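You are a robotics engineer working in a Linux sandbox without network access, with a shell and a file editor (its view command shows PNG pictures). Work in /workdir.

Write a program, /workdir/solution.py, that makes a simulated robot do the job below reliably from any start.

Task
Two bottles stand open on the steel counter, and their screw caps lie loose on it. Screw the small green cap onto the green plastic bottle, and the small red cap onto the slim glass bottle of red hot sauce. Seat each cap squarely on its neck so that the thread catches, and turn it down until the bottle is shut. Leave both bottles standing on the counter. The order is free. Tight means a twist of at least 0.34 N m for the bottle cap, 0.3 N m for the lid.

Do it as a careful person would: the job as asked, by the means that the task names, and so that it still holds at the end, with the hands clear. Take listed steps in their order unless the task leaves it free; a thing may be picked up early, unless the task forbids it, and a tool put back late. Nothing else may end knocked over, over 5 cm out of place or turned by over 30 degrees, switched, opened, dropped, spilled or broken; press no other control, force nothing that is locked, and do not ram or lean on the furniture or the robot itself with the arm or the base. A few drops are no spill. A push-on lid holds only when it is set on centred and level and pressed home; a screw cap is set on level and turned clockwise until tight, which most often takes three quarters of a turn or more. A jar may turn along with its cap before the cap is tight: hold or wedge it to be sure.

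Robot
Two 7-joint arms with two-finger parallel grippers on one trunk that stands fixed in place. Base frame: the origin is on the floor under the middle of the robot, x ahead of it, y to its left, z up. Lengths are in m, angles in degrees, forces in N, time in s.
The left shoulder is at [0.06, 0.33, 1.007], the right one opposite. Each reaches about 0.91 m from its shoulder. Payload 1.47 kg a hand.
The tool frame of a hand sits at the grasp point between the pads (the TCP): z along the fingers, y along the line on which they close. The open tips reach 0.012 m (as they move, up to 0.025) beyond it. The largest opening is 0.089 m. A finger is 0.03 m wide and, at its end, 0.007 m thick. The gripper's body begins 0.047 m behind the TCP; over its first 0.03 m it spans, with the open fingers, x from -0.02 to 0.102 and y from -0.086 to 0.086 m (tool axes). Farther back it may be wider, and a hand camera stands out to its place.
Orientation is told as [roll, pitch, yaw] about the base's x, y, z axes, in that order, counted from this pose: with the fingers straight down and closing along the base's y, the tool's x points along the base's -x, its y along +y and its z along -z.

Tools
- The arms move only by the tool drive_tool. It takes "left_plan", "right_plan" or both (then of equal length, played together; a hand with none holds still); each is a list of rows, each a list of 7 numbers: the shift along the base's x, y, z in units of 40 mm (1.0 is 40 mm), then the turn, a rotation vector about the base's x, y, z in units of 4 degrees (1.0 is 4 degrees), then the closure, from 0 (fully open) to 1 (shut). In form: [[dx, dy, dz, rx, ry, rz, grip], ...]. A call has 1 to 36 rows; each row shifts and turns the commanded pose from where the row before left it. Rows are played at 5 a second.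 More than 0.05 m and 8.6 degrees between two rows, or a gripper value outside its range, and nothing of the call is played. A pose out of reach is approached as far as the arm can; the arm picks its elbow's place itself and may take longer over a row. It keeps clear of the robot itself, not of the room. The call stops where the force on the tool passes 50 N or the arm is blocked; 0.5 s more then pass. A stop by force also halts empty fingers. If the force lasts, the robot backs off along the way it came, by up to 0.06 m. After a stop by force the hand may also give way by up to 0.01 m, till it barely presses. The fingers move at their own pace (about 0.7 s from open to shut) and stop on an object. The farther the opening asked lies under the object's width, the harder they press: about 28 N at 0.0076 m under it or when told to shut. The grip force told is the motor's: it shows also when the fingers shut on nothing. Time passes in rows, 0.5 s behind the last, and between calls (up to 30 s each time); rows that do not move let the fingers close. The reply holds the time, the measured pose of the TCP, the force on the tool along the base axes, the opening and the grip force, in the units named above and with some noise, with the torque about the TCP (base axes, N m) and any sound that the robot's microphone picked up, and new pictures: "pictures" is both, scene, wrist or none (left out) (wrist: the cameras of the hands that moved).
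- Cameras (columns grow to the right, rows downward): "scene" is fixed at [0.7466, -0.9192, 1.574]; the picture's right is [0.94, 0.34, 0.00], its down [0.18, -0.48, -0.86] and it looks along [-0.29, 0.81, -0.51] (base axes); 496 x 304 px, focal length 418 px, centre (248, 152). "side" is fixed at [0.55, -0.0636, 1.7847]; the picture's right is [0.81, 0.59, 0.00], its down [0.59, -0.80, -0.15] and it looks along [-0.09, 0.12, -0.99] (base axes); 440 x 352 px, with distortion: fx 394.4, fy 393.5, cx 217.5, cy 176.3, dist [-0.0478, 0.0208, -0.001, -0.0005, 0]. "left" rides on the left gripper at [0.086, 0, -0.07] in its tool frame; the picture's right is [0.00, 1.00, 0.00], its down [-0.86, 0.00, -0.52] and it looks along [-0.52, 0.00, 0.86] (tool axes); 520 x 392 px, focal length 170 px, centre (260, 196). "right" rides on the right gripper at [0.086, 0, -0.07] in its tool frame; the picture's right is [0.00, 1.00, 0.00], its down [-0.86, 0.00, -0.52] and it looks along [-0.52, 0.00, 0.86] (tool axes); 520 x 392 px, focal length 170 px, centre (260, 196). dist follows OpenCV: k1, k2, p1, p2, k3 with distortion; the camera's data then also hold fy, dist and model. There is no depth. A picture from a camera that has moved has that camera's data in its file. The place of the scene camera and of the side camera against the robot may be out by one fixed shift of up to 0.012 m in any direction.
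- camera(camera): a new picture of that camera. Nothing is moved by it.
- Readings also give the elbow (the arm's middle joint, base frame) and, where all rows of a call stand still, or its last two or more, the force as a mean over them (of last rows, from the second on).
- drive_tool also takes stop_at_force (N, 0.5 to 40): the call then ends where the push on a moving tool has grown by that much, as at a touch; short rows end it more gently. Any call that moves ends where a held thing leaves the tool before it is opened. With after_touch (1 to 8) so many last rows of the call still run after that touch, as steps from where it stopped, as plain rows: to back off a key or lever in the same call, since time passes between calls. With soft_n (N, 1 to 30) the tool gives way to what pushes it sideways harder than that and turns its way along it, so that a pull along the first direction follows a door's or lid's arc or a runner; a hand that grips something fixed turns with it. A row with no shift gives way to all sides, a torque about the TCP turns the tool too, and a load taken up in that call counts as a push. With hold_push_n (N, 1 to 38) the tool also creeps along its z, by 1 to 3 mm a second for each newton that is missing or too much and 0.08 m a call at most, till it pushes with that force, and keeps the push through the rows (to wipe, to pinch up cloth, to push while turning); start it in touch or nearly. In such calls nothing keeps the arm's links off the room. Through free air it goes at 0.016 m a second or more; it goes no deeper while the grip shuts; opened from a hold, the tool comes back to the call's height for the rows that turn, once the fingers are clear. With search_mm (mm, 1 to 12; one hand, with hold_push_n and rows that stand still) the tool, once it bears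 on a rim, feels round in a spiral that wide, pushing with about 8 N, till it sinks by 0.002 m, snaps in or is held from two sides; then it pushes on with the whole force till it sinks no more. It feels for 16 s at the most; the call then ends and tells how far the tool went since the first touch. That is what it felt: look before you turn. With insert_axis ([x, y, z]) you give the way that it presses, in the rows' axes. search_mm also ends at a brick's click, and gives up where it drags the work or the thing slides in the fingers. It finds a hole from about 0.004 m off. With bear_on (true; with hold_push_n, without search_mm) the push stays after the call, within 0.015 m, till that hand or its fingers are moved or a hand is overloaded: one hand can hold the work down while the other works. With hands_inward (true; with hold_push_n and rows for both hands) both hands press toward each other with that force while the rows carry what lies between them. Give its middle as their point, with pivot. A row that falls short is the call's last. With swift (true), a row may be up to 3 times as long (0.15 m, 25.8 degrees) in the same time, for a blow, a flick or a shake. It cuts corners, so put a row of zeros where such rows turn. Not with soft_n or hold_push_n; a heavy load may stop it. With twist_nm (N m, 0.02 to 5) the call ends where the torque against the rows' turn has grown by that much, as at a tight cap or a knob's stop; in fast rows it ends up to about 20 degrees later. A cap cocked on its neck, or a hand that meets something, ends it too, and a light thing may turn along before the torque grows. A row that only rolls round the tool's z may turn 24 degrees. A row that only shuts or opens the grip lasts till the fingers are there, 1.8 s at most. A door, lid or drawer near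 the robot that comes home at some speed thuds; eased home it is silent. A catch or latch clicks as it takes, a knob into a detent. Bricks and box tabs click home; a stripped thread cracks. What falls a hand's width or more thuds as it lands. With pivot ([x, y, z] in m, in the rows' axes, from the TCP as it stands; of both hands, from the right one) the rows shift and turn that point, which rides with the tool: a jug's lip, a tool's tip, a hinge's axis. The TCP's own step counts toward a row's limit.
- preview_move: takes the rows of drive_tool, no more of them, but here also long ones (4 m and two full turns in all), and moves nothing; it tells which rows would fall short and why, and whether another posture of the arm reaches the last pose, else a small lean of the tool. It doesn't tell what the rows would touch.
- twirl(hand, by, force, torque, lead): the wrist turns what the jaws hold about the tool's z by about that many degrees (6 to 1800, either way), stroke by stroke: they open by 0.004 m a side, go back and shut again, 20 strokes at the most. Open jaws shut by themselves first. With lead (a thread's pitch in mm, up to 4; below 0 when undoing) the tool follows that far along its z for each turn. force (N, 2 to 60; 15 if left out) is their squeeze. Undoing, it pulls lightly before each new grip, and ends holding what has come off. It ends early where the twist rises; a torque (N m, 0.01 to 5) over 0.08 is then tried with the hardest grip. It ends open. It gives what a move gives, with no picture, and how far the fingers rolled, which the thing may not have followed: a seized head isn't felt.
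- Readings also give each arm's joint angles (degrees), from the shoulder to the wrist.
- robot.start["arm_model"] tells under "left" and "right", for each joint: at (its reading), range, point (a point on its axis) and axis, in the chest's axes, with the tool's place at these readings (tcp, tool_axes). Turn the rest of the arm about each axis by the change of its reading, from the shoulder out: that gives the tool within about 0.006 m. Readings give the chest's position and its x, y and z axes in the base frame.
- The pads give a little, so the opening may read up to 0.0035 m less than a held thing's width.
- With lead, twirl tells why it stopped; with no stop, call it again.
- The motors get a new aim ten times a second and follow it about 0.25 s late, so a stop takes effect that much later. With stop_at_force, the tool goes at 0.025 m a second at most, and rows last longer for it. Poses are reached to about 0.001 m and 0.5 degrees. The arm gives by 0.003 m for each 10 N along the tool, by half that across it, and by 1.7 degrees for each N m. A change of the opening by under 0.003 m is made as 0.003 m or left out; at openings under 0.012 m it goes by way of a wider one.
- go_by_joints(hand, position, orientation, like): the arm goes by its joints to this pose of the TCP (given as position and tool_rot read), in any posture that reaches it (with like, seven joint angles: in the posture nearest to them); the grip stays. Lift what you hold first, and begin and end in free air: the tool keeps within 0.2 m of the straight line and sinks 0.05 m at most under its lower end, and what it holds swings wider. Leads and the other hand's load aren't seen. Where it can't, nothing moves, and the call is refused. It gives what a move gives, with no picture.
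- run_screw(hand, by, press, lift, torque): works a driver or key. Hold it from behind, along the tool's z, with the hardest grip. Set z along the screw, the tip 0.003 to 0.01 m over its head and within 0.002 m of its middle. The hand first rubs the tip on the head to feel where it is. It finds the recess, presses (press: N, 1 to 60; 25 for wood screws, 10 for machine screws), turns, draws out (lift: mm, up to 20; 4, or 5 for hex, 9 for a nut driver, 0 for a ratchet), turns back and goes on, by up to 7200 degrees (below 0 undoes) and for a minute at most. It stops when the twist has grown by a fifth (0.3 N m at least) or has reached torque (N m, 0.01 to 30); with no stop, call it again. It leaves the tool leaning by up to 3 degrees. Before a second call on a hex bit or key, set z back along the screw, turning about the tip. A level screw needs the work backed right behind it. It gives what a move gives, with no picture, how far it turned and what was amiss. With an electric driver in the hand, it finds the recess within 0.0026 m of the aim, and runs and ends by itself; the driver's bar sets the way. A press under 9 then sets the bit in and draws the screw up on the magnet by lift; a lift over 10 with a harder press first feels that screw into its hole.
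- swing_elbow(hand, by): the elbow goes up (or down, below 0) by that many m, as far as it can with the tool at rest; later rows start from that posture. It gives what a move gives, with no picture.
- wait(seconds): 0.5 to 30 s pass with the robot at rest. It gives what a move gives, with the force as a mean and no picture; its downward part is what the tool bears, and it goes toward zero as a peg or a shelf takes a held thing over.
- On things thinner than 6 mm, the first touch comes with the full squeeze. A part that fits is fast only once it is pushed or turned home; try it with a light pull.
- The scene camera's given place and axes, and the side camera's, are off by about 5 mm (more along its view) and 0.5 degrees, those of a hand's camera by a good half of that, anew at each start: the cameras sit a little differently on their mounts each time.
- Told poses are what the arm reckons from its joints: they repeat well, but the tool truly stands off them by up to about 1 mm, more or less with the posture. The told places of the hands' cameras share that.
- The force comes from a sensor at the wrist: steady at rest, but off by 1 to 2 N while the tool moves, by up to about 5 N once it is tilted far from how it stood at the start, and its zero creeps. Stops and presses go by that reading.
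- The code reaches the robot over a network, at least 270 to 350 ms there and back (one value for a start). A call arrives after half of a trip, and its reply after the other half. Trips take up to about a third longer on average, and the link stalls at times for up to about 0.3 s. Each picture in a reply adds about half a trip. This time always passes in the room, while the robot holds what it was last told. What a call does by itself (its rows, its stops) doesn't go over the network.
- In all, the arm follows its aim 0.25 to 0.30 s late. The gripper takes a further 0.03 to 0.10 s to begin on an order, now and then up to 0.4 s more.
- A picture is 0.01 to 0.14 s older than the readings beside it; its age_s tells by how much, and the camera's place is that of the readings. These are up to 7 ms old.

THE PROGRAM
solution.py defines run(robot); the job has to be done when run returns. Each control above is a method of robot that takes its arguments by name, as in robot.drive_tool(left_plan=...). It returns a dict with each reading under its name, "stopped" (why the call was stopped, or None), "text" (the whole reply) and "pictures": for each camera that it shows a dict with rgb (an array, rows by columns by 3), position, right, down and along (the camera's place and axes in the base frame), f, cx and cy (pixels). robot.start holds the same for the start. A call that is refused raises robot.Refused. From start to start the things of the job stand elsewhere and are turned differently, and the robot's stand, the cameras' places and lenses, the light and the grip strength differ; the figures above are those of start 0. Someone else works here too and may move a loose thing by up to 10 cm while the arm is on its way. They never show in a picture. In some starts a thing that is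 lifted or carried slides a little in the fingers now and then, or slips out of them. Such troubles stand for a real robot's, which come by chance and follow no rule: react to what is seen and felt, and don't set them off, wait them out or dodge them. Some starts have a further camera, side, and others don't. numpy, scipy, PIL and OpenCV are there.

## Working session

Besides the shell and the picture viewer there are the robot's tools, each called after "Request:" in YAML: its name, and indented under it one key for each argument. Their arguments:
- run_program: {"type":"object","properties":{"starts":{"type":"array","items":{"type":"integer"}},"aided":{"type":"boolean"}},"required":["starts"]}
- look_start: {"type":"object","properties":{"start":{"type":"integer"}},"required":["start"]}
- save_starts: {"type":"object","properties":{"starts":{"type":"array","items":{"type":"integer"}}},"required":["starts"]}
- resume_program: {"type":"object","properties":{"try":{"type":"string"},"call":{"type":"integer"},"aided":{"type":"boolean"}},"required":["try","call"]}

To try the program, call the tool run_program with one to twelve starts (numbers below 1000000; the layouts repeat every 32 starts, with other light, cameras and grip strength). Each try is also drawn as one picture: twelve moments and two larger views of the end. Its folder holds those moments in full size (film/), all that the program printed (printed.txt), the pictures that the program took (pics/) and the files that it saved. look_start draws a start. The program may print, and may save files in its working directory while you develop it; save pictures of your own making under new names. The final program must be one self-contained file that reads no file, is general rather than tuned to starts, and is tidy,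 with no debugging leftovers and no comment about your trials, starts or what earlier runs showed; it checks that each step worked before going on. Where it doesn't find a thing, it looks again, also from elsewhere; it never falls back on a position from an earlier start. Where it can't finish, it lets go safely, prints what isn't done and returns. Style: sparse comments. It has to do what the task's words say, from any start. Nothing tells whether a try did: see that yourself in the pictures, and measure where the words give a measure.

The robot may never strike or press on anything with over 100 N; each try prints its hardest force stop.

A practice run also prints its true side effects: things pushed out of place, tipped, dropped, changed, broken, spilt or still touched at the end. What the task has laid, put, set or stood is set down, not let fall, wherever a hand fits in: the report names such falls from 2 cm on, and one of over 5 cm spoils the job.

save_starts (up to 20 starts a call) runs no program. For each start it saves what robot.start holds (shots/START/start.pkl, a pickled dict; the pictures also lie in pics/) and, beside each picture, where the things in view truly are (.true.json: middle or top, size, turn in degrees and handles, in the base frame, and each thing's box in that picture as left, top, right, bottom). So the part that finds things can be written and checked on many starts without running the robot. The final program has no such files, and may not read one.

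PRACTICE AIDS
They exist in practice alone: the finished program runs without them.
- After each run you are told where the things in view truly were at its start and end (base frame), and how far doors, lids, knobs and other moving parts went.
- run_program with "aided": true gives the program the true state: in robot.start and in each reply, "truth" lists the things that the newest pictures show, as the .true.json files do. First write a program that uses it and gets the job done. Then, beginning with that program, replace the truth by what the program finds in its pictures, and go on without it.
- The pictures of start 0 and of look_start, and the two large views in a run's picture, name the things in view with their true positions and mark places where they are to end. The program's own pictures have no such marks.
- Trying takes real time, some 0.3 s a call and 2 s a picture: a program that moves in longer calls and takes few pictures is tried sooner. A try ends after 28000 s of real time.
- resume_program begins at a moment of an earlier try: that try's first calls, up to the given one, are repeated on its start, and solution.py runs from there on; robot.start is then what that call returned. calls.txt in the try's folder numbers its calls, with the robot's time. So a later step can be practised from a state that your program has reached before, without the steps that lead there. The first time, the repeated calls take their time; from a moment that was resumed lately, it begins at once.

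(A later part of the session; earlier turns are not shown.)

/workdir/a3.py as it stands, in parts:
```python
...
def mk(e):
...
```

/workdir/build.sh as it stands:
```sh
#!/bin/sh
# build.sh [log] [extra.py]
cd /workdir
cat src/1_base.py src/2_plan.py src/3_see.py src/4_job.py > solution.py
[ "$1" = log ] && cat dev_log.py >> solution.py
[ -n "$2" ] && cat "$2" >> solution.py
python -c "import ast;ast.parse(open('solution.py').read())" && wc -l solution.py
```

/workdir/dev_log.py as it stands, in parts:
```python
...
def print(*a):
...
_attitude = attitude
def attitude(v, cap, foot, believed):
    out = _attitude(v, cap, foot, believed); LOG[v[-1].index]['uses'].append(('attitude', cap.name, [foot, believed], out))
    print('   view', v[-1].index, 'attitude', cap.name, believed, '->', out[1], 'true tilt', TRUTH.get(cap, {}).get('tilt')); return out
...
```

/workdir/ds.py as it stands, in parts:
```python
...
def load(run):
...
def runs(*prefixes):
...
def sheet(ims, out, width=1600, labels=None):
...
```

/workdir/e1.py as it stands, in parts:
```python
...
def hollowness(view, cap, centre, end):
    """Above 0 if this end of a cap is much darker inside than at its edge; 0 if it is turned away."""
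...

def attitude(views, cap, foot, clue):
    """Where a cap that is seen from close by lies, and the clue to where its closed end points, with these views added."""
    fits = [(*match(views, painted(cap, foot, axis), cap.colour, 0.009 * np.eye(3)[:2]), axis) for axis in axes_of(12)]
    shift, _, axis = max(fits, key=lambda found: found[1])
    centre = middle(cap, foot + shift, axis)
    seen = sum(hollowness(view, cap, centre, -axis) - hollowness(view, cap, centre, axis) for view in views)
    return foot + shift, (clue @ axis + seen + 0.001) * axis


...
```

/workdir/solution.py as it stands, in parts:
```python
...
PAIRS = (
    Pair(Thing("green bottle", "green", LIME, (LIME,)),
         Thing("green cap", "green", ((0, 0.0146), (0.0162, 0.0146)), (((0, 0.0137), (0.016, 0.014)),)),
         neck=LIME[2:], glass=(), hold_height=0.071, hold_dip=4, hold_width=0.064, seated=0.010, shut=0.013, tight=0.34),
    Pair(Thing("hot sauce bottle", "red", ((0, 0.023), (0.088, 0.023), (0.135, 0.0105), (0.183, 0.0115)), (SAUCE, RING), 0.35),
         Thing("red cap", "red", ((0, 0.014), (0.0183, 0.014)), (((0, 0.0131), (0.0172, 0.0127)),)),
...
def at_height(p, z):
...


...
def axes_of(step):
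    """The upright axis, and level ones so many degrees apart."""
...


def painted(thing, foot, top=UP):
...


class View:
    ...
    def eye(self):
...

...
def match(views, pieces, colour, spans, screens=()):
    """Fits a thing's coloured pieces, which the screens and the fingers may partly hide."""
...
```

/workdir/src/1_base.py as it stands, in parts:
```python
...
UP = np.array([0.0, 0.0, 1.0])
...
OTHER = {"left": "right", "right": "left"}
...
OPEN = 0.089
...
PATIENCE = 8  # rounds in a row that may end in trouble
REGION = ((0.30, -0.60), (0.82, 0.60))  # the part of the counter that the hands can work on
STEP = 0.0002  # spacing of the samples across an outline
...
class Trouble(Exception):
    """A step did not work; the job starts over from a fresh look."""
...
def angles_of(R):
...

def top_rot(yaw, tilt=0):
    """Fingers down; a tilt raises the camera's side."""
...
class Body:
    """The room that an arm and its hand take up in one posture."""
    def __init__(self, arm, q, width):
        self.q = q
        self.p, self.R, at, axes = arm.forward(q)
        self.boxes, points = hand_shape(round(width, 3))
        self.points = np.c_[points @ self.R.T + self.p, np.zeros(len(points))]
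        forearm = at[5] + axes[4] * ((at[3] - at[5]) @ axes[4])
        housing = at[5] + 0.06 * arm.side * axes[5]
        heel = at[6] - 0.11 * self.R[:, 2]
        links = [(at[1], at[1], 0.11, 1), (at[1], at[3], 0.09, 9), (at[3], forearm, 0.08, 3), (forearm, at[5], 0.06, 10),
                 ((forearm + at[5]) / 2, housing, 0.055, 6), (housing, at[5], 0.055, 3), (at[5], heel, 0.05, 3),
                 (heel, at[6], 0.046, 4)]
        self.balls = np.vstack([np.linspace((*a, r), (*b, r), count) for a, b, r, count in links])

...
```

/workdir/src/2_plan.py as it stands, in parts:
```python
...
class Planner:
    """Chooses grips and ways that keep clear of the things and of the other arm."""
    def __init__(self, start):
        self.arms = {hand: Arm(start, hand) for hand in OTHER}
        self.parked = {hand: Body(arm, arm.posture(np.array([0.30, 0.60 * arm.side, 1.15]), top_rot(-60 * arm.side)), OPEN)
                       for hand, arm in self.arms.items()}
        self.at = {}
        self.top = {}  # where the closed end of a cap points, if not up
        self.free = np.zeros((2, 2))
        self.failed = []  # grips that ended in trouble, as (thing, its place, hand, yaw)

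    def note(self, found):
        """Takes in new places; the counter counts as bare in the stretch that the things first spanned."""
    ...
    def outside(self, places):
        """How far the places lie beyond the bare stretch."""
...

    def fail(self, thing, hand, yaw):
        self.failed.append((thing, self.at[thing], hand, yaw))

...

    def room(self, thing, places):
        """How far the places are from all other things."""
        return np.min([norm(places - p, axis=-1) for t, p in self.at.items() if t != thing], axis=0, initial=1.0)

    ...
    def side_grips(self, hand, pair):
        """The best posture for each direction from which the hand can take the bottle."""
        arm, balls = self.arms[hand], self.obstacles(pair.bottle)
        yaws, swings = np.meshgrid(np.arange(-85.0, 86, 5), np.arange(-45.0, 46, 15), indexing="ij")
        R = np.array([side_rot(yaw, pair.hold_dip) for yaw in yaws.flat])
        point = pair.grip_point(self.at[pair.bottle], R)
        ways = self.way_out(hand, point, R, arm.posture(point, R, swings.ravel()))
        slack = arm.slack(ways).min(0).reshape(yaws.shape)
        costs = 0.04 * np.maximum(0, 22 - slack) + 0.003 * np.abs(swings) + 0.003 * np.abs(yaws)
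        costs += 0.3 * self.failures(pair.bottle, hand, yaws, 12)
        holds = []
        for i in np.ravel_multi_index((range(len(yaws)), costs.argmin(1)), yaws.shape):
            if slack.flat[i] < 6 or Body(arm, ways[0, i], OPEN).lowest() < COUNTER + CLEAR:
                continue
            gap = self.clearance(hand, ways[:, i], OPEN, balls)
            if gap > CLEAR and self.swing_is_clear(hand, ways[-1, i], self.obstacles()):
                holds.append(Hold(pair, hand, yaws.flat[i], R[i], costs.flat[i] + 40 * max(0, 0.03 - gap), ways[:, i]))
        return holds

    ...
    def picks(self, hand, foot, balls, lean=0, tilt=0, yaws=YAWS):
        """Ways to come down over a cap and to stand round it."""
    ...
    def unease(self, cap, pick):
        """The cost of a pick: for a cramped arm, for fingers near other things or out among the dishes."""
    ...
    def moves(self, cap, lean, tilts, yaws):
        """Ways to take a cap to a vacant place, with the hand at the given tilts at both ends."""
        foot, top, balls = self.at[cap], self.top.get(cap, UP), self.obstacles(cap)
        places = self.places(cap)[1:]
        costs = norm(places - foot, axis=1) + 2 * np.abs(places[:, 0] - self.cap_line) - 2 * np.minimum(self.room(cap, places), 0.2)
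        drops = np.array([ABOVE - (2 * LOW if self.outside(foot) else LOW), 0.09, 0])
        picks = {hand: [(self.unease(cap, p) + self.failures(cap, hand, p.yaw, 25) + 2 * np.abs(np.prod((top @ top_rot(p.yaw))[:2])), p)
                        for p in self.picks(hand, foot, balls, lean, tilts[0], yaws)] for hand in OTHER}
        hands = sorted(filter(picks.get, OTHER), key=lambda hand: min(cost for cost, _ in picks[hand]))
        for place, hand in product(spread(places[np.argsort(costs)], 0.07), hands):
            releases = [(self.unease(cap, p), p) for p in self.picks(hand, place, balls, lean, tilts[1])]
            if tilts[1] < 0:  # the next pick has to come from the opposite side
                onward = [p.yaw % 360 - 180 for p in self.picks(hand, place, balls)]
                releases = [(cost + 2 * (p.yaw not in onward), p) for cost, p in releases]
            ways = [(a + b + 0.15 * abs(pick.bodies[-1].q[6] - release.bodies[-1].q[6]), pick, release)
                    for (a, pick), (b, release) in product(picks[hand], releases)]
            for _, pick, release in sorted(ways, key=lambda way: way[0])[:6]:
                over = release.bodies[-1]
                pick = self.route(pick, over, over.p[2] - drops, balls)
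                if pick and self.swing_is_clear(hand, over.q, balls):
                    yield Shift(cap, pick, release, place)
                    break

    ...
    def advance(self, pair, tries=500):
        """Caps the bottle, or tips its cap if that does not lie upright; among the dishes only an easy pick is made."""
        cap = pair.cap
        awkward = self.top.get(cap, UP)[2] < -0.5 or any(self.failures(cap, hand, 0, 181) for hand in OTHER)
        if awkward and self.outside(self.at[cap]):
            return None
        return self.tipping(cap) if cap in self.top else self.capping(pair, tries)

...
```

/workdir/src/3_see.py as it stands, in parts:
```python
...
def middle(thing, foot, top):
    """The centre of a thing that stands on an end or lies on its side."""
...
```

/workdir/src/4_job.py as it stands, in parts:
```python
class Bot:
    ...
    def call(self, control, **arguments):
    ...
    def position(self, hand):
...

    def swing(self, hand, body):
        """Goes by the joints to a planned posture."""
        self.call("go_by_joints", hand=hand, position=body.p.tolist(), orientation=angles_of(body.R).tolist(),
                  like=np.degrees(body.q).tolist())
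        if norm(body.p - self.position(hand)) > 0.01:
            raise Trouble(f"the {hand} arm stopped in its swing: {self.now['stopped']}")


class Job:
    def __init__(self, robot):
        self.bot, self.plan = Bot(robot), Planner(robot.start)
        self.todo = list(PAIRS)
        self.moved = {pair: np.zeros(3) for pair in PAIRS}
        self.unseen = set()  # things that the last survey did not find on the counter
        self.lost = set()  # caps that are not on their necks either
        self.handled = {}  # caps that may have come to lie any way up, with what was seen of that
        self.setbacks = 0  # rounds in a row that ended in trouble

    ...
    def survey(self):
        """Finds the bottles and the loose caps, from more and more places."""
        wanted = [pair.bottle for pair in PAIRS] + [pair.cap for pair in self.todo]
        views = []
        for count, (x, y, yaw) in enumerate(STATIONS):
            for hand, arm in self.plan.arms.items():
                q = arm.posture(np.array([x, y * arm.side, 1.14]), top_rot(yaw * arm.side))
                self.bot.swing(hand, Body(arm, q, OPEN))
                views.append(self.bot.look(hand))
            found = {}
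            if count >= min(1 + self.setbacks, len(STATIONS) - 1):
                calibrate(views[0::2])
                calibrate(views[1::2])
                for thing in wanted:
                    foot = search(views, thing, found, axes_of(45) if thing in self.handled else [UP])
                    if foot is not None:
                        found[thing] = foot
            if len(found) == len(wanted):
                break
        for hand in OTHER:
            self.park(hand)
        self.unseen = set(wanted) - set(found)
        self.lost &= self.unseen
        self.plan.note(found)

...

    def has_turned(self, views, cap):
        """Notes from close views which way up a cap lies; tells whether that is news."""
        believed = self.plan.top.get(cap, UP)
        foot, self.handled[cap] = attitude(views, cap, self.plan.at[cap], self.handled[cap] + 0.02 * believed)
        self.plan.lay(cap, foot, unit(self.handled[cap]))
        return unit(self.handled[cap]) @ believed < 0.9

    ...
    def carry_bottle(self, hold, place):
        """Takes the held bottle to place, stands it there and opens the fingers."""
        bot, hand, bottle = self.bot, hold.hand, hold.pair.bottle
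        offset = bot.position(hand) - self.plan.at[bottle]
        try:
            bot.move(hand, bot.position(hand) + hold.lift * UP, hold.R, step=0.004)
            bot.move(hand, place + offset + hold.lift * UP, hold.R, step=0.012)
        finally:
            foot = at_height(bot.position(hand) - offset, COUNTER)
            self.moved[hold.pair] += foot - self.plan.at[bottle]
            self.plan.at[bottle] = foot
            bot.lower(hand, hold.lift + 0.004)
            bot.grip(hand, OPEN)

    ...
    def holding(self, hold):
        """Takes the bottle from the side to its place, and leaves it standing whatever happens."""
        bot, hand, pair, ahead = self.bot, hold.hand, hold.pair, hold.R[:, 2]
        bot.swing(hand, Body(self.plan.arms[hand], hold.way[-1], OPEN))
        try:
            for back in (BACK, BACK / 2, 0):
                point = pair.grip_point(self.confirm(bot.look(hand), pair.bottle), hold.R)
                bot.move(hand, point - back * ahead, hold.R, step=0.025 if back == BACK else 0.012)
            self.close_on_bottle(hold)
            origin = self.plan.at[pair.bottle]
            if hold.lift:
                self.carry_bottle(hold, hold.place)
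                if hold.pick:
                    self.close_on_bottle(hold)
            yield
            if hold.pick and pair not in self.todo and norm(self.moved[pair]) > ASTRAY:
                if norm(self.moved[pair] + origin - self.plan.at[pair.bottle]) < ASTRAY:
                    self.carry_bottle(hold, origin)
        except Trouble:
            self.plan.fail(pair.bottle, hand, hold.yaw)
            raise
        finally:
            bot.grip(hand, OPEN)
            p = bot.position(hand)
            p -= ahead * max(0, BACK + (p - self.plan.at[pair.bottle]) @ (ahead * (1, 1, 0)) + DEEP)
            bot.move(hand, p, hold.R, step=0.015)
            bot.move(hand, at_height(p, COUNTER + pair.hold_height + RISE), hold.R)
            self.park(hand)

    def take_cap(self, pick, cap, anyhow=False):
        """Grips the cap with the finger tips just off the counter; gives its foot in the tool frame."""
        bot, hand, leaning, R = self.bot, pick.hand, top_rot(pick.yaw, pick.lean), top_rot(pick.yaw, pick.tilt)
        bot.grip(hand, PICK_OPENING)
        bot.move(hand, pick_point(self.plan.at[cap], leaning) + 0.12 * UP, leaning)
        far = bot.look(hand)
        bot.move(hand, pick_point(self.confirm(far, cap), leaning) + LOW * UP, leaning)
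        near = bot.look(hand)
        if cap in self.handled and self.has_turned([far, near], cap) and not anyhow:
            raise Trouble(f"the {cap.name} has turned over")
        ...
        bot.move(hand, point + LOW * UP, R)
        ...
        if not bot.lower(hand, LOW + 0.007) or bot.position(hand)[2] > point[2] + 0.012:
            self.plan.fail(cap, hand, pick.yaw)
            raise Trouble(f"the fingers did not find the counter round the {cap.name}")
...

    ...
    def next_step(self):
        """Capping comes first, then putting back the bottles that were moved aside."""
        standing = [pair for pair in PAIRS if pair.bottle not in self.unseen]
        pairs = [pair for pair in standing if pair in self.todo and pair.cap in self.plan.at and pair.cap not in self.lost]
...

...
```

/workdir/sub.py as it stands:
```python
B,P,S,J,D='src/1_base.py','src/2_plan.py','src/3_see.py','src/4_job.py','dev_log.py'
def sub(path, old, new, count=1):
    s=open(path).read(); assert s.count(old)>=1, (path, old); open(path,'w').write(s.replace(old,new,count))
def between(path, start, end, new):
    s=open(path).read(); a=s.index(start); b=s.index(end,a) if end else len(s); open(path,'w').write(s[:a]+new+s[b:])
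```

View /workdir/v/a.png

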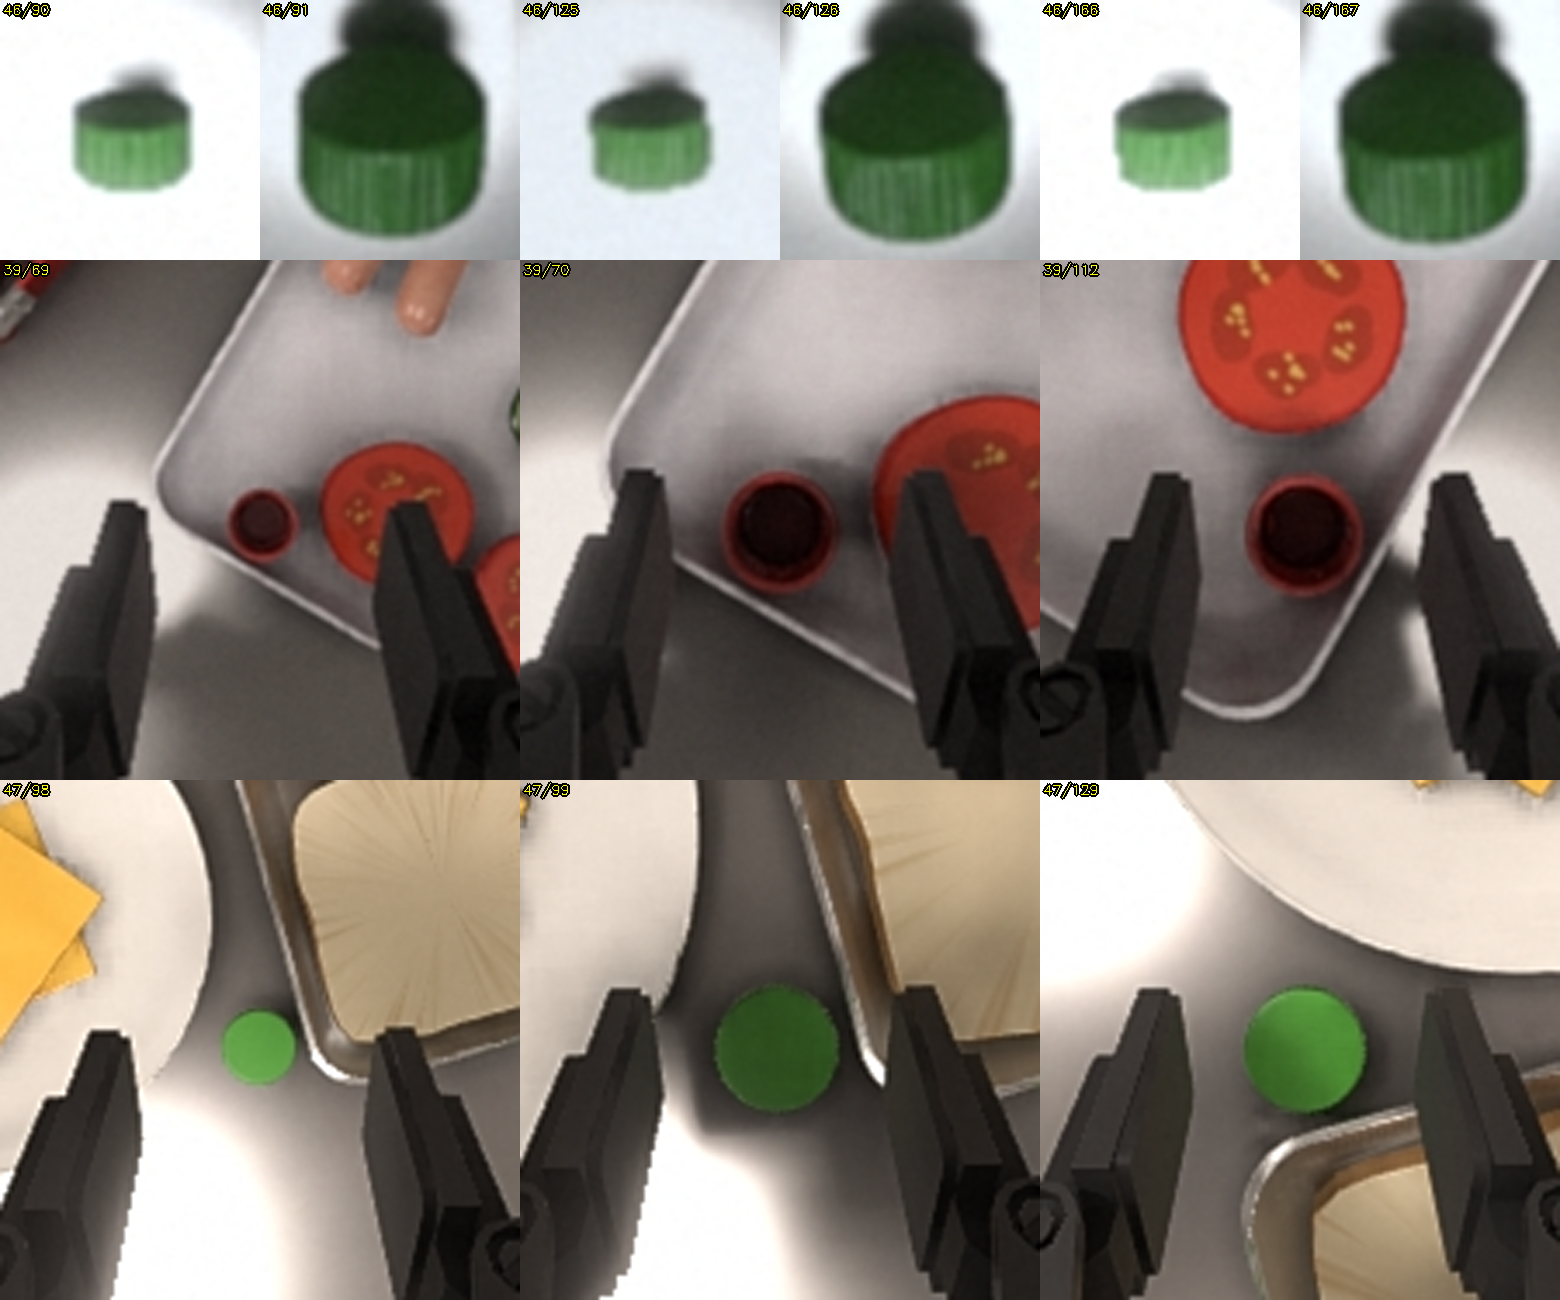

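```bash
cd /workdir && export OMP_NUM_THREADS=1 && cat > b10.py <<'EOF'
import ds, pickle, sys, time
from solution import *
from a3 import mk
CAP={p.cap.name:p.cap for p in PAIRS}
out=[]; part=int(sys.argv[1]); k=0
for run in ds.runs('032','033','034'):
    L=ds.load(run)
    for i,e in enumerate(L):
        for u in e['uses']:
            if u[0]=='attitude' and run[:3]!='032' or u[0]=='data' and u[2][0]<0.1:
                k+=1
                if k%2!=part: continue
                cap=CAP[u[1]]; t=e['truth'][u[1]]; foot=at_height(np.array(t['centre']),0.8)+(0.002,-0.002,0); a,b=mk(L[i-1]),mk(e); row=[]
                for vs in ([a,b],[a,a,b],[a,a,a,b]):
                    q=[match(vs,painted(cap,foot,top),cap.colour,0.009*np.eye(3)[:2])[1] for top in axes_of(12)]
                    row.append(q[0]-max(q[1:]))
                out.append((row,t['tilt'],run,i,u[1][0],round(e['now'][e['hand']+'_tool_rot'][1])))
pickle.dump(out,open(f'/tmp/w{part}.pkl','wb'))
EOF
time (python b10.py 0 & python b10.py 1; wait); python - <<'EOF'
import pickle
D=pickle.load(open('/tmp/w0.pkl','rb'))+pickle.load(open('/tmp/w1.pkl','rb'))
for k in range(3):
    print(k,'end',sorted((round(float(d[0][k]),3),d[2][-2:],d[3],d[1],d[4],d[5]) for d in D if abs(d[1]-90)>45)[:5])
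    print(k,'side',sorted((round(float(d[0][k]),3),d[2][-2:],d[3],d[1],d[4],d[5]) for d in D if abs(d[1]-90)<45)[-5:])
print(len(D))
EOF
```

```text
0 end [(0.041, '57', 15, 0, 'r', 0), (0.042, '60', 73, 180, 'r', 0), (0.045, '60', 75, 180, 'r', 0), (0.048, '46', 190, 180, 'r', 0), (0.048, '58', 73, 180, 'r', 0)]
0 side [(-0.029, '55', 27, 90, 'g', 0), (-0.026, '55', 45, 90, 'g', 0), (0.013, '46', 91, 90, 'g', 0), (0.013, '46', 167, 90, 'g', 0), (0.017, '46', 126, 90, 'g', 0)]
1 end [(0.06, '63', 90, 180, 'r', 0), (0.061, '60', 73, 180, 'r', 0), (0.063, '58', 73, 180, 'r', 0), (0.065, '62', 35, 180, 'r', 0), (0.066, '57', 15, 0, 'r', 0)]
1 side [(-0.052, '55', 27, 90, 'g', 0), (-0.051, '55', 45, 90, 'g', 0), (-0.03, '46', 167, 90, 'g', 0), (-0.015, '46', 91, 90, 'g', 0), (-0.013, '46', 126, 90, 'g', 0)]
2 end [(0.064, '44', 62, 180, 'r', 0), (0.066, '52', 71, 180, 'r', 0), (0.066, '63', 90, 180, 'r', 0), (0.068, '62', 35, 180, 'r', 0), (0.069, '58', 73, 180, 'r', 0)]
2 side [(-0.07, '66', 80, 90, 'r', 0), (-0.065, '55', 45, 90, 'g', 0), (-0.064, '55', 27, 90, 'g', 0), (-0.036, '46', 91, 90, 'g', 0), (-0.035, '46', 126, 90, 'g', 0)]
414
real	2m18.074s
user	4m32.630s
sys	0m0.888s
```

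```bash
cd /workdir && export OMP_NUM_THREADS=1 && python - <<'EOF'
from sub import *
between(S,"def attitude(","    centre = middle(cap, foot + shift, axis)",'''def attitude(far, near, cap, foot, clue):
    """Where a cap lies, and the clue to where its closed end points, with these two views added to it."""
    views = [far, far, far, near]  # the steeper view tells more by the outline
    fits = [(*match(views, painted(cap, foot, axis), cap.colour, 0.009 * np.eye(3)[:2]), axis) for axis in axes_of(12)]
    shift, _, axis = max(fits, key=lambda found: found[1])
''')
sub(S,"hollowness(view, cap, centre, axis) for view in views)","hollowness(view, cap, centre, axis) for view in (far, near))")
sub(J,"def has_turned(self, views, cap):","def has_turned(self, cap, far, near):")
sub(J,"attitude(views, cap,","attitude(far, near, cap,")
sub(J,"self.has_turned([far, near], cap)","self.has_turned(cap, far, near)")
sub(D,"def attitude(v, cap, foot, believed):\n    out = _attitude(v, cap, foot, believed);","def attitude(a, b, cap, foot, believed):\n    v = [a, b]; out = _attitude(a, b, cap, foot, believed);")
between(P,"    def fail(","    def room(",'''    def fail(self, thing, yaw):
        self.failed.append((thing, self.at[thing], yaw))

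    def failures(self, thing, yaws=0, within=180):
        """How often grips along such lines have failed on the thing where it now is."""
        return sum(np.abs((yaws - yaw + 90) % 180 - 90) < within
                   for t, foot, yaw in self.failed if t == thing and norm(foot - self.at[thing]) < 0.02)

''')
sub(P,"(thing, its place, hand, yaw)","(thing, its place, yaw)")
sub(P,"self.failures(pair.bottle, hand, yaws, 12)","self.failures(pair.bottle, yaws, 12)")
sub(P,'''        picks = {hand: [(self.unease(cap, p) + self.failures(cap, hand, p.yaw, 25) + 2 * np.abs(np.prod((top @ top_rot(p.yaw))[:2])), p)
                        for p in self.picks(hand, foot, balls, lean, tilts[0], yaws)] for hand in OTHER}
''','''        picks = {hand: [(self.unease(cap, p) + 2 * self.failures(cap, p.yaw, 20) + 2 * abs(np.prod(top @ top_rot(p.yaw)[:, :2])), p)
                        for p in self.picks(hand, foot, balls, lean, tilts[0], yaws)] for hand in OTHER}
''')
sub(P,'''        awkward = self.top.get(cap, UP)[2] < -0.5 or any(self.failures(cap, hand, 0, 181) for hand in OTHER)
        if awkward and self.outside(self.at[cap]):
''','''        if self.outside(self.at[cap]) and (self.top.get(cap, UP)[2] < -0.5 or self.failures(cap)):
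''')
sub(J,"self.plan.fail(pair.bottle, hand, hold.yaw)","self.plan.fail(pair.bottle, hold.yaw)")
sub(J,"self.plan.fail(cap, hand, pick.yaw)","self.plan.fail(cap, pick.yaw)",2)
sub(J,"self.moved = {pair: np.zeros(3) for pair in PAIRS}","self.moved = {pair: np.zeros(3) for pair in PAIRS}  # how far each bottle was taken, the latest last")
sub(J,"self.moved[hold.pair] += foot - self.plan.at[bottle]","self.moved[hold.pair] = self.moved.pop(hold.pair) + foot - self.plan.at[bottle]")
sub(J,"standing = [pair for pair in PAIRS if pair.bottle not in self.unseen]","standing = [pair for pair in reversed(self.moved) if pair.bottle not in self.unseen]")
sub(B,"        self.q = q\n","        self.arm, self.q = arm, q\n")
between(J,"    def swing(","class Job",'''    def swing(self, hand, body, halve=True):
        """Goes by the joints to a planned posture; in two halves if no way is found for the whole."""
        try:
            self.call("go_by_joints", hand=hand, position=body.p.tolist(), orientation=angles_of(body.R).tolist(),
                      like=np.degrees(body.q).tolist())
        except Trouble:
            if not halve:
                raise
            for part in (Body(body.arm, (body.q + np.radians(self.now[hand + "_joint angles"])) / 2, OPEN), body):
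                self.swing(hand, part, halve=False)
        if norm(body.p - self.position(hand)) > 0.01:
            raise Trouble(f"the {hand} arm stopped in its swing: {self.now['stopped']}")


''')
EOF
cat > t2.py <<'EOF'
from tplan import *
s,at=load(1); P=Planner(s); P.note(at); cap=PAIRS[1].cap
for y in (0.0,0.1,0.2,0.33,0.5):
    line=f'y {y}: '
    for lean in (0,35,50,60):
        best=None
        for x in np.arange(0.6,1.0,0.02):
            if len(P.picks('left',np.array([x,y,0.8]),np.empty((0,4)),lean,lean))>=2: best=x
        line+=f' lean {lean}: {best}'[:16]
    print(line)
EOF
python t2.py
```

```text
y 0.0:  lean 0: 0.6 lean 35: 0.7800 lean 50: 0.8200 lean 60: 0.8600
y 0.1:  lean 0: 0.64 lean 35: 0.8200 lean 50: 0.8400 lean 60: 0.8800
y 0.2:  lean 0: 0.68 lean 35: 0.8400 lean 50: 0.8800 lean 60: 0.9000
y 0.33:  lean 0: 0.68 lean 35: 0.8600 lean 50: 0.8800 lean 60: 0.9000
y 0.5:  lean 0: 0.66 lean 35: 0.8400 lean 50: 0.8800 lean 60: 0.9000
```

```bash
cd /workdir && export OMP_NUM_THREADS=1 && sed -i 's/REGION = ((0.30, -0.60), (0.82, 0.60))/REGION = ((0.30, -0.60), (0.86, 0.60))/' src/1_base.py && ./build.sh && cat > c1.py <<'EOF'
import ds, pickle, json, glob, numpy as np
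for run in ds.runs('019','020','028','030','032','034'):
    L=pickle.load(open(f'runs/{run}/log.pkl','rb')); n=int(run.split('start')[1])%32
    base={}
    for f in glob.glob(f'shots/{n}/pics/*.true.json'):
        for t in json.load(open(f))['things']: base[t['name']]=np.array(t['centre'])
    first={}; msg=[]
    for e in L[:8]:
        for t in e['now'].get('truth') or []:
            if t['name'] in ('lid','bottle cap','lime juice bottle','hot sauce bottle') and t['name'] in base:
                d=np.linalg.norm((np.array(t['centre'])-base[t['name']])[:2])
                if d>0.008: msg.append((t['name'],e['call'],round(d,3)))
    if msg: print(run,msg)
print('done')
EOF
python c1.py; grep -l "no longer where" runs/*/dev.txt runs/*/printed.txt 2>/dev/null
```

```text
1245 solution.py
done
runs/017_start16/dev.txt
runs/026_start3/dev.txt
runs/028_start36/dev.txt
runs/017_start16/printed.txt
runs/028_start36/printed.txt
```

```bash
cd /workdir && grep -B4 -A6 "no longer where" runs/028_start36/dev.txt | cut -c1-200; grep -h "slipped out" runs/0[12]*/dev.txt runs/03*/dev.txt | grep stop | wc -l; grep -l "slipped out" runs/*/dev.txt
```

```text
   view 15 call 73 locate hot sauce bottle q 0.50 [ 0.4  1.7 -1.1]
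   view 16 call 76 locate hot sauce bottle q 0.49 [0.5 0.5 0.5]
   view 17 call 79 locate hot sauce bottle q 0.44 [ 0.5  0.5 -0.6]
   view 18 call 82 locate hot sauce bottle q 0.30 None
Looking again: the hot sauce bottle is no longer where it was.
   view 22 call 98 search green bottle q 0.67 [-1.3 -0.1  0.5]
   view 22 call 98 search hot sauce bottle q 0.06 [-1.5  0.2  0.5]
   view 22 call 98 search green cap q 0.78 [-0.6  0.1  0.1]
  step 100 red cap right -15.0 [ 0.    -0.025  0.   ] lift 0.004 False
   view 23 call 103 locate hot sauce bottle q 0.51 [ 0.4  1.1 -1.2]
   view 24 call 106 locate hot sauce bottle q 0.50 [0.5 0.5 0.4]
   view 25 call 109 locate hot sauce bottle q 0.44 [ 0.5  0.2 -0.5]
   view 26 call 112 locate hot sauce bottle q 0.30 None
Looking again: the hot sauce bottle is no longer where it was.
   view 30 call 128 search green bottle q 0.66 [-1.2 -0.2  0.5]
   view 30 call 128 search hot sauce bottle q 0.07 [-1.2 -0.1  0.5]
   view 30 call 128 search green cap q 0.77 [-0.2 -0.   0.1]
  step 130 red cap right -15.0 [ 0.    -0.025  0.   ] lift 0.004 False
   view 31 call 133 locate hot sauce bottle q 0.50 [ 0.4  1.4 -1.2]
   view 32 call 136 locate hot sauce bottle q 0.50 [0.5 0.7 0.2]
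14
runs/027_start26/dev.txt
runs/029_start35/dev.txt
runs/029_start37/dev.txt
runs/030_start46/dev.txt
runs/030_start49/dev.txt
runs/032_start55/dev.txt
runs/032_start58/dev.txt
runs/034_start40/dev.txt
runs/034_start46/dev.txt
```

```bash
cd /workdir && python - <<'EOF'
from sub import *
sub(J,'''        self.unseen = set(wanted) - set(found)
        self.lost &= self.unseen
''','''        newly = [thing.name for thing in wanted if thing not in found and thing not in self.unseen]
        self.unseen = set(wanted) - set(found)
        self.lost &= self.unseen
        if newly:
            raise Trouble(f"the {newly[0]} is not to be seen")
''')
EOF
mkdir -p bak/v5 && cp src/* bak/v5/ && ./build.sh log
```

```text
1329 solution.py
```

Request:
run_program:
  starts: [72,82,76,83,84,87,88,91,93,68,75,79]
  aided: true

```text
start 72: the program ran to its end; ended at 417 s after 205 calls; force stops 0; side effects: none; picture: runs/035_start72/film.png
truly, at the start (base frame, m): lime juice bottle middle [0.549, 0.029, 0.871], turned 174.0 degrees; hot sauce bottle middle [0.54, 0.117, 0.891], turned 15.0 degrees; lid middle [0.53, 0.23, 0.809], turned 180.0 degrees; bottle cap middle [0.53, -0.23, 0.808], turned 180.0 degrees
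truly, at the end (base frame, m): lime juice bottle middle [0.55, 0.029, 0.871], turned 174.0 degrees; hot sauce bottle middle [0.54, 0.118, 0.891], turned 15.0 degrees
truly, parts that move: right counter drawer slides from 0 (shut) to 380 (open) mm: 0 at the start, 0 to 0 on the way, 0 at the end; left counter drawer slides from 0 (shut) to 380 (open) mm: 0 at the start, 0 to 0 on the way, 0 at the end

start 82: the program ran to its end; ended at 428 s after 200 calls; force stops 0; side effects: none; picture: runs/035_start82/film.png
truly, at the start (base frame, m): lime juice bottle middle [0.561, -0.123, 0.871], turned 169.0 degrees; hot sauce bottle middle [0.551, 0.244, 0.891], turned 120.0 degrees; lid middle [0.53, 0.18, 0.809], turned 180.0 degrees; bottle cap middle [0.53, -0.28, 0.808], turned 180.0 degrees
truly, at the end (base frame, m): lime juice bottle middle [0.559, -0.124, 0.871], turned 175.0 degrees; hot sauce bottle middle [0.551, 0.244, 0.891], turned 115.0 degrees
truly, parts that move: right counter drawer slides from 0 (shut) to 380 (open) mm: 0 at the start, 0 to 0 on the way, 0 at the end; left counter drawer slides from 0 (shut) to 380 (open) mm: 0 at the start, 0 to 0 on the way, 0 at the end

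start 76: the program ran to its end; ended at 398 s after 202 calls; force stops 0; side effects: none; picture: runs/035_start76/film.png
truly, at the start (base frame, m): lime juice bottle middle [0.474, 0.09, 0.871], turned -137.0 degrees; hot sauce bottle middle [0.465, 0.357, 0.891], turned -37.0 degrees; bottle cap middle [0.53, -0.18, 0.808], turned 180.0 degrees; lid middle [0.53, 0.28, 0.809], turned 180.0 degrees
truly, at the end (base frame, m): lime juice bottle middle [0.476, 0.088, 0.871], turned -136.0 degrees; hot sauce bottle middle [0.468, 0.358, 0.891], turned -35.0 degrees; lid middle [0.468, 0.358, 0.978], turned -92.0 degrees
truly, parts that move: right counter drawer slides from 0 (shut) to 380 (open) mm: 0 at the start, 0 to 0 on the way, 0 at the end; left counter drawer slides from 0 (shut) to 380 (open) mm: 0 at the start, 0 to 0 on the way, 0 at the end

start 83: the program ran to its end; ended at 403 s after 202 calls; force stops 0; side effects: none; picture: runs/035_start83/film.png
truly, at the start (base frame, m): lime juice bottle middle [0.461, 0.09, 0.871], turned -164.0 degrees; hot sauce bottle middle [0.449, 0.192, 0.891], turned 61.0 degrees; lid middle [0.48, 0.28, 0.809], turned -180.0 degrees; bottle cap middle [0.48, -0.18, 0.808], turned -180.0 degrees
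truly, at the end (base frame, m): lime juice bottle middle [0.46, 0.089, 0.871], turned -158.0 degrees; hot sauce bottle middle [0.448, 0.192, 0.891], turned 60.0 degrees; steel platter middle [0.518, -0.775, 0.825], turned -180.0 degrees
truly, parts that move: right counter drawer slides from 0 (shut) to 380 (open) mm: 0 at the start, 0 to 0 on the way, 0 at the end; left counter drawer slides from 0 (shut) to 380 (open) mm: 0 at the start, 0 to 0 on the way, 0 at the end

start 84: the program ran to its end; ended at 413 s after 197 calls; force stops 0; side effects: none; picture: runs/035_start84/film.png
truly, at the start (base frame, m): lime juice bottle middle [0.462, -0.046, 0.871], turned 88.0 degrees; hot sauce bottle middle [0.556, -0.031, 0.891], turned -76.0 degrees; lid middle [0.53, 0.23, 0.809], turned 180.0 degrees; bottle cap middle [0.53, -0.23, 0.808], turned 180.0 degrees
truly, at the end (base frame, m): lime juice bottle middle [0.464, -0.048, 0.871], turned 81.0 degrees; hot sauce bottle middle [0.532, -0.029, 0.891], turned -79.0 degrees
truly, parts that move: right counter drawer slides from 0 (shut) to 380 (open) mm: 0 at the start, 0 to 0 on the way, 0 at the end; left counter drawer slides from 0 (shut) to 380 (open) mm: 0 at the start, 0 to 0 on the way, 0 at the end

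start 87: the program ran to its end; ended at 896 s after 460 calls; force stops 0; side effects: none; picture: runs/035_start87/film.png
truly, at the start (base frame, m): lime juice bottle middle [0.506, 0.009, 0.871], turned -85.0 degrees; hot sauce bottle middle [0.556, 0.252, 0.891], turned -141.0 degrees; lid middle [0.48, 0.23, 0.809], turned 180.0 degrees; bottle cap middle [0.48, -0.23, 0.808], turned 180.0 degrees
truly, at the end (base frame, m): lime juice bottle middle [0.507, -0.019, 0.871], turned -98.0 degrees; hot sauce bottle middle [0.553, 0.251, 0.891], turned -146.0 degrees
truly, parts that move: tomato ketchup bottle flip lid turns from 0 (shut) to 150 (open) degrees: -0 at the start, -0 to -0 on the way, -0 at the end; right counter drawer slides from 0 (shut) to 380 (open) mm: 0 at the start, 0 to 0 on the way, 0 at the end; dial turns from 0 (shut) to 355 (open) degrees: 0 at the start, 0 to 0 on the way, 0 at the end; left press lid turns from 0 (shut) to 42 (open) degrees: 17.5 at the start, 17.5 to 17.5 on the way, 17.5 at the end; left press dial turns from 0 (shut) to 240 (open) degrees: 0 at the start, 0 to 0 on the way, 0 at the end; left counter drawer slides from 0 (shut) to 380 (open) mm: 0 at the start, 0 to 0 on the way, 0 at the end
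Setback: the green cap is not seen between the fingers.
Setback: what the hand held has slipped out.
Setback: the green cap has turned over.

start 88: the program ran to its end; ended at 478 s after 239 calls; force stops 0; side effects: none; picture: runs/035_start88/film.png
truly, at the start (base frame, m): lime juice bottle middle [0.525, 0.093, 0.871], turned 0.0 degrees; hot sauce bottle middle [0.584, 0.307, 0.891], turned 74.0 degrees; bottle cap middle [0.53, -0.18, 0.808], turned 180.0 degrees
truly, at the end (base frame, m): lime juice bottle middle [0.524, 0.094, 0.871], turned 6.0 degrees; hot sauce bottle middle [0.583, 0.308, 0.891], turned 73.0 degrees; lid middle [0.583, 0.308, 0.978], turned -106.0 degrees
truly, parts that move: right counter drawer slides from 0 (shut) to 380 (open) mm: 0 at the start, 0 to 0 on the way, 0 at the end; left counter drawer slides from 0 (shut) to 380 (open) mm: 0 at the start, 0 to 0 on the way, 0 at the end

start 91: the program ran to its end; ended at 420 s after 210 calls; force stops 0; side effects: none; picture: runs/035_start91/film.png
truly, at the start (base frame, m): lime juice bottle middle [0.587, -0.303, 0.871], turned -128.0 degrees; hot sauce bottle middle [0.59, -0.029, 0.891], turned 157.0 degrees; lid middle [0.53, 0.23, 0.809], turned -180.0 degrees; bottle cap middle [0.53, -0.23, 0.808], turned -180.0 degrees
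truly, at the end (base frame, m): lime juice bottle middle [0.588, -0.304, 0.871], turned -138.0 degrees; hot sauce bottle middle [0.591, -0.03, 0.891], turned 147.0 degrees
truly, parts that move: right counter drawer slides from 0 (shut) to 380 (open) mm: 0 at the start, 0 to 0 on the way, 0 at the end; left counter drawer slides from 0 (shut) to 380 (open) mm: 0 at the start, 0 to 0 on the way, 0 at the end; left press dial turns from 0 (shut) to 240 (open) degrees: 0 at the start, 0 to 0 on the way, 0 at the end

start 93: the program ran to its end; ended at 371 s after 179 calls; force stops 0; side effects: none; picture: runs/035_start93/film.png
truly, at the start (base frame, m): lime juice bottle middle [0.581, 0.046, 0.871], turned 171.0 degrees; hot sauce bottle middle [0.477, 0.09, 0.891], turned 175.0 degrees; lid middle [0.53, 0.18, 0.809], turned 180.0 degrees
truly, at the end (base frame, m): lime juice bottle middle [0.581, 0.021, 0.871], turned 171.0 degrees; hot sauce bottle middle [0.477, 0.091, 0.891], turned 176.0 degrees
truly, parts that move: left counter drawer slides from 0 (shut) to 380 (open) mm: 0 at the start, 0 to 0 on the way, 0 at the end; right counter drawer slides from 0 (shut) to 380 (open) mm: 0 at the start, 0 to 0 on the way, 0 at the end

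start 68: the program ran to its end; ended at 399 s after 190 calls; force stops 0; side effects: none; picture: runs/035_start68/film.png
truly, at the start (base frame, m): lime juice bottle middle [0.589, 0.179, 0.871], turned -142.0 degrees; hot sauce bottle middle [0.481, 0.035, 0.891], turned 34.0 degrees; lid middle [0.53, 0.28, 0.809], turned 180.0 degrees; bottle cap middle [0.53, -0.18, 0.808], turned 180.0 degrees
truly, at the end (base frame, m): lime juice bottle middle [0.589, 0.181, 0.871], turned -152.0 degrees; hot sauce bottle middle [0.482, 0.01, 0.891], turned 30.0 degrees
truly, parts that move: right counter drawer slides from 0 (shut) to 380 (open) mm: 0 at the start, 0 to 0 on the way, 0 at the end; left counter drawer slides from 0 (shut) to 380 (open) mm: 0 at the start, 0 to 0 on the way, 0 at the end

start 75: the program ran to its end; ended at 480 s after 249 calls; force stops 0; side effects: none; picture: runs/035_start75/film.png
truly, at the start (base frame, m): lime juice bottle middle [0.678, -0.255, 0.871], turned -159.0 degrees; hot sauce bottle middle [0.587, -0.016, 0.891], turned 45.0 degrees; bottle cap middle [0.58, -0.28, 0.808], turned 180.0 degrees; lid middle [0.58, 0.18, 0.809], turned 180.0 degrees
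truly, at the end (base frame, m): lime juice bottle middle [0.679, -0.256, 0.871], turned -158.0 degrees; hot sauce bottle middle [0.587, -0.017, 0.891], turned 45.0 degrees
truly, parts that move: right counter drawer slides from 0 (shut) to 380 (open) mm: 0 at the start, 0 to 0 on the way, 0 at the end; left counter drawer slides from 0 (shut) to 380 (open) mm: 0 at the start, 0 to 0 on the way, 0 at the end
Setback: what the hand held has slipped out.

start 79: the program ran to its end; ended at 1062 s after 546 calls; force stops 0; side effects: lime bottle was pushed out of place; hot sauce/cap is still touched; picture: runs/035_start79/film.png
truly, at the start (base frame, m): lime juice bottle middle [0.474, -0.078, 0.871], turned -156.0 degrees; hot sauce bottle middle [0.594, -0.087, 0.891], turned -51.0 degrees; lid middle [0.48, 0.18, 0.809], turned 180.0 degrees; bottle cap middle [0.48, -0.28, 0.808], turned 180.0 degrees
truly, at the end (base frame, m): lime juice bottle middle [0.474, -0.302, 0.871], turned -148.0 degrees; hot sauce bottle middle [0.546, -0.035, 0.891], turned -50.0 degrees; bottle cap middle [0.474, -0.302, 0.938], turned -55.0 degrees
truly, parts that move: right counter drawer slides from 0 (shut) to 380 (open) mm: 0 at the start, 0 to 0 on the way, 0 at the end; left counter drawer slides from 0 (shut) to 380 (open) mm: 0 at the start, 0 to 0 on the way, 0 at the end; left press dial turns from 0 (shut) to 240 (open) degrees: 0 at the start, 0 to 0 on the way, 0 at the end; dial turns from 0 (shut) to 355 (open) degrees: 0 at the start, 0 to 0 on the way, 0 at the end; left press lid turns from 0 (shut) to 42 (open) degrees: 17.5 at the start, 17.5 to 17.5 on the way, 17.5 at the end
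Setback: what the hand held has slipped out.
Setback: the red cap is no longer where it was.
Setback: the red cap is no longer where it was.
Setback: the red cap is no longer where it was.
Setback: the red cap is no longer where it was.
Setback: the red cap is no longer where it was.
Setback: the red cap has turned over.
Setback: the red cap has turned over.
Not done: the red cap is not screwed on; the green bottle is not back in its place; the hot sauce bottle is not back in its place.
```

```bash
cd /workdir; awk '/slipped out/{f=1} f' runs/035_start79/dev.txt | grep -vE "search (green|hot)|locate (green bottle|hot)" | cut -c1-190 | head -80; echo; grep -B8 -A3 "not seen between" runs/035_start87/dev.txt | cut -c1-200;  grep -E "stop|shift|step|Setb|attitude" runs/035_start87/dev.txt | cut -c1-200
```

```text
   [stop] call 137 t 268.9 drive_tool what the hand held has slipped out [0.4795 0.1804 1.0421] [ 0.54   -0.0345  0.8891]
Setback: what the hand held has slipped out.
   view 33 call 163 search red cap q 0.02 None
   view 35 call 169 search red cap q 0.01 [-326.7  413.8 -257.8]
  step 171 red cap right -40.0 [0. 0. 0.] lift 0.0 True
   view 40 call 187 locate_rim hot sauce bottle q 0.81 [-0.6 -0.5  1.4]
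   view 41 call 192 locate red cap q 0.26 None
Setback: the red cap is no longer where it was.
   view 49 call 224 search red cap q 0.00 [-326.7  413.8 -257.8]
  step 226 red cap right -55.0 [0. 0. 0.] lift 0.0 True
   view 54 call 242 locate_rim hot sauce bottle q 0.84 [-0.7  0.2 -0.8]
   view 55 call 247 locate red cap q 0.24 None
Setback: the red cap is no longer where it was.
   view 65 call 285 search red cap q 0.30 [-326.2  413.8 -257.8]
  step 287 red cap right -10.0 [0. 0. 0.] lift 0.0 True
   view 70 call 303 locate_rim hot sauce bottle q 0.84 [ 0.2 -0.4  1. ]
   view 71 call 308 locate red cap q 0.30 None
Setback: the red cap is no longer where it was.
   view 81 call 346 search red cap q -0.00 [-325.   413.8 -257.8]
  step 348 red cap right -25.0 [0. 0. 0.] lift 0.0 True
   view 86 call 364 locate_rim hot sauce bottle q 0.84 [-0.6 -0.3 -0.2]
   view 87 call 369 locate red cap q 0.29 None
Setback: the red cap is no longer where it was.
   view 97 call 407 search red cap q 0.01 [-325.1  413.5 -257.8]
  step 409 red cap right -40.0 [0. 0. 0.] lift 0.0 True
   view 102 call 425 locate_rim hot sauce bottle q 0.79 [0.3 0.1 0.3]
   view 103 call 430 locate red cap q 0.25 None
Setback: the red cap is no longer where it was.
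   view 113 call 468 search red cap q 0.01 [-325.8  413.8 -257.8]
  step 470 red cap right 5.0 [0. 0. 0.] lift 0.0 True
   view 118 call 486 locate_rim hot sauce bottle q 0.84 [-0.6 -0.6 -0.1]
   view 119 call 491 locate red cap q 0.37 [  61.6 -524.3  256.8]
   view 120 attitude red cap [0.   0.   0.02] -> [0.0039 0.0068 0.    ] true tilt 0
Setback: the red cap has turned over.
   view 130 call 532 search red cap q 0.01 [-326.1  413.6 -257.8]
  shift 534 red cap left from [0.6739 0.3636 0.8   ] [0.5   0.866 0.   ] -120.00000000000001 0 0 to [0.4739 0.2886 0.8   ] -60 55 height 0.883
   view 131 call 539 locate red cap q 0.47 [ 196.8 -489.   258.4]
   view 132 attitude red cap [0.0139 0.0241 0.    ] -> [ 0.0058 -0.0553 -0.    ] true tilt 0
Setback: the red cap has turned over.
Not done: the red cap is not screwed on; the green bottle is not back in its place; the hot sauce bottle is not back in its place.
  end t 1061.6 calls 546 pics 133

   view 12 sideways q 0.69 [ 0.6  0.2 -0. ]
   view 13 call 53 locate_cap green cap q 0.62 [0.  0.2 0.5]
   view 13 sideways q 0.66 [ 0.  -0.1 -0. ]
   sight grip [ 0.4 -0.  25.2] cap-reckoned [-0.   0.1 -5.8] point-rim [  0.2   0.1 -19.4]
   settle 1 [0.  0.3 0.3]
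   lower 55 right 20.0 went 19.6 False
   view 14 call 59 locate_cap green cap q 0.13 None
   lower 64 right 34.0 went 28.1 True
Setback: the green cap is not seen between the fingers.
   view 20 call 90 search green bottle q 0.07 [-0.8  0.5  0.5]
   view 20 call 90 search hot sauce bottle q 0.06 [-0.1 -1.1  0.5]
   view 20 call 90 search green cap q 0.21 [-3.   0.   0.1]
  step 14 green cap left 20.0 [0. 0. 0.] lift 0.0 True
Setback: the green cap is not seen between the fingers.
  step 92 green cap left 35.0 [0. 0. 0.] lift 0.0 True
   view 27 attitude green cap [0.   0.   0.02] -> [0.     0.     0.7118] true tilt 0
   [stop] call 123 t 230.4 drive_tool what the hand held has slipped out [0.5026 0.0048 0.8708] [ 0.4798 -0.2306  0.9555]
Setback: what the hand held has slipped out.
  step 157 green cap left 50.0 [0. 0. 0.] lift 0.0 True
   view 43 attitude green cap [0.   0.   0.02] -> [-0.     -0.     -1.4391] true tilt 180
Setback: the green cap has turned over.
  shift 221 green cap right from [ 0.5223 -0.2922  0.8   ] [-0. -0. -1.] 120 0 55 to [ 0.4973 -0.2922  0.8   ] 135 -35 height 0.853
   view 55 attitude green cap [-0.     -0.     -1.4591] -> [-0.     -0.     -2.3359] true tilt 180
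  shift 260 green cap right from [ 0.49   -0.2817  0.8   ] [-0.7071  0.7071  0.    ] -45.000000000000014 0 0 to [ 0.49   -0.3067  0.8   ] -45 55 height 0.853
   view 61 attitude green cap [-0.0141  0.0141  0.    ] -> [-0.1391  0.1545  0.    ] true tilt 90
  step 297 green cap left 5.0 [0. 0. 0.] lift 0.0 True
   view 72 attitude green cap [0.   0.   0.02] -> [0.     0.     0.8701] true tilt 0
  step 353 green cap right -20.0 [ 0.    -0.025  0.   ] lift 0.004 False
  step 376 red cap right 15.0 [-0.075 -0.15   0.   ] lift 0.004 True
```

```bash
cd /workdir && ./build.sh >/dev/null; python - <<'EOF'
import ds, cv2, numpy as np
L=ds.load('035_start79')
idx=[27,28,29,30,31,41,132]
print([(i,L[i]['hand'],L[i]['call'],L[i]['now'][L[i]['hand']+'_grip_width']) for i in range(24,34)])
ds.sheet([L[i]['pic']['rgb'] for i in (27,28,29,30,41,132)],'v/a.png',1570,[f"{i} {L[i]['hand']}" for i in (27,28,29,30,41,132)])
EOF
sed -n 130,150p runs/035_start79/calls.txt
```

```text
[(24, 'right', 122, 0.0451), (25, 'left', 127, 0.0456), (26, 'left', 130, 0.0456), (27, 'left', 134, 0.0456), (28, 'left', 148, 0.0888), (29, 'right', 151, 0.0888), (30, 'left', 154, 0.0888), (31, 'right', 157, 0.0888), (32, 'left', 160, 0.0888), (33, 'right', 163, 0.0888)]
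130 253.9 s camera
131 255.3 s drive_tool
132 260.7 s drive_tool
133 262.1 s wait
134 262.5 s camera
135 263.8 s drive_tool
136 265.4 s drive_tool
137 268.9 s drive_tool
138 270.4 s drive_tool
139 272.1 s drive_tool
140 273.7 s drive_tool
141 276.4 s go_by_joints
142 278.0 s drive_tool
143 280.4 s drive_tool
144 283.6 s drive_tool
145 286.9 s go_by_joints
146 290.0 s go_by_joints
147 291.5 s wait
148 291.9 s camera
149 295.2 s go_by_joints
150 296.6 s wait
```

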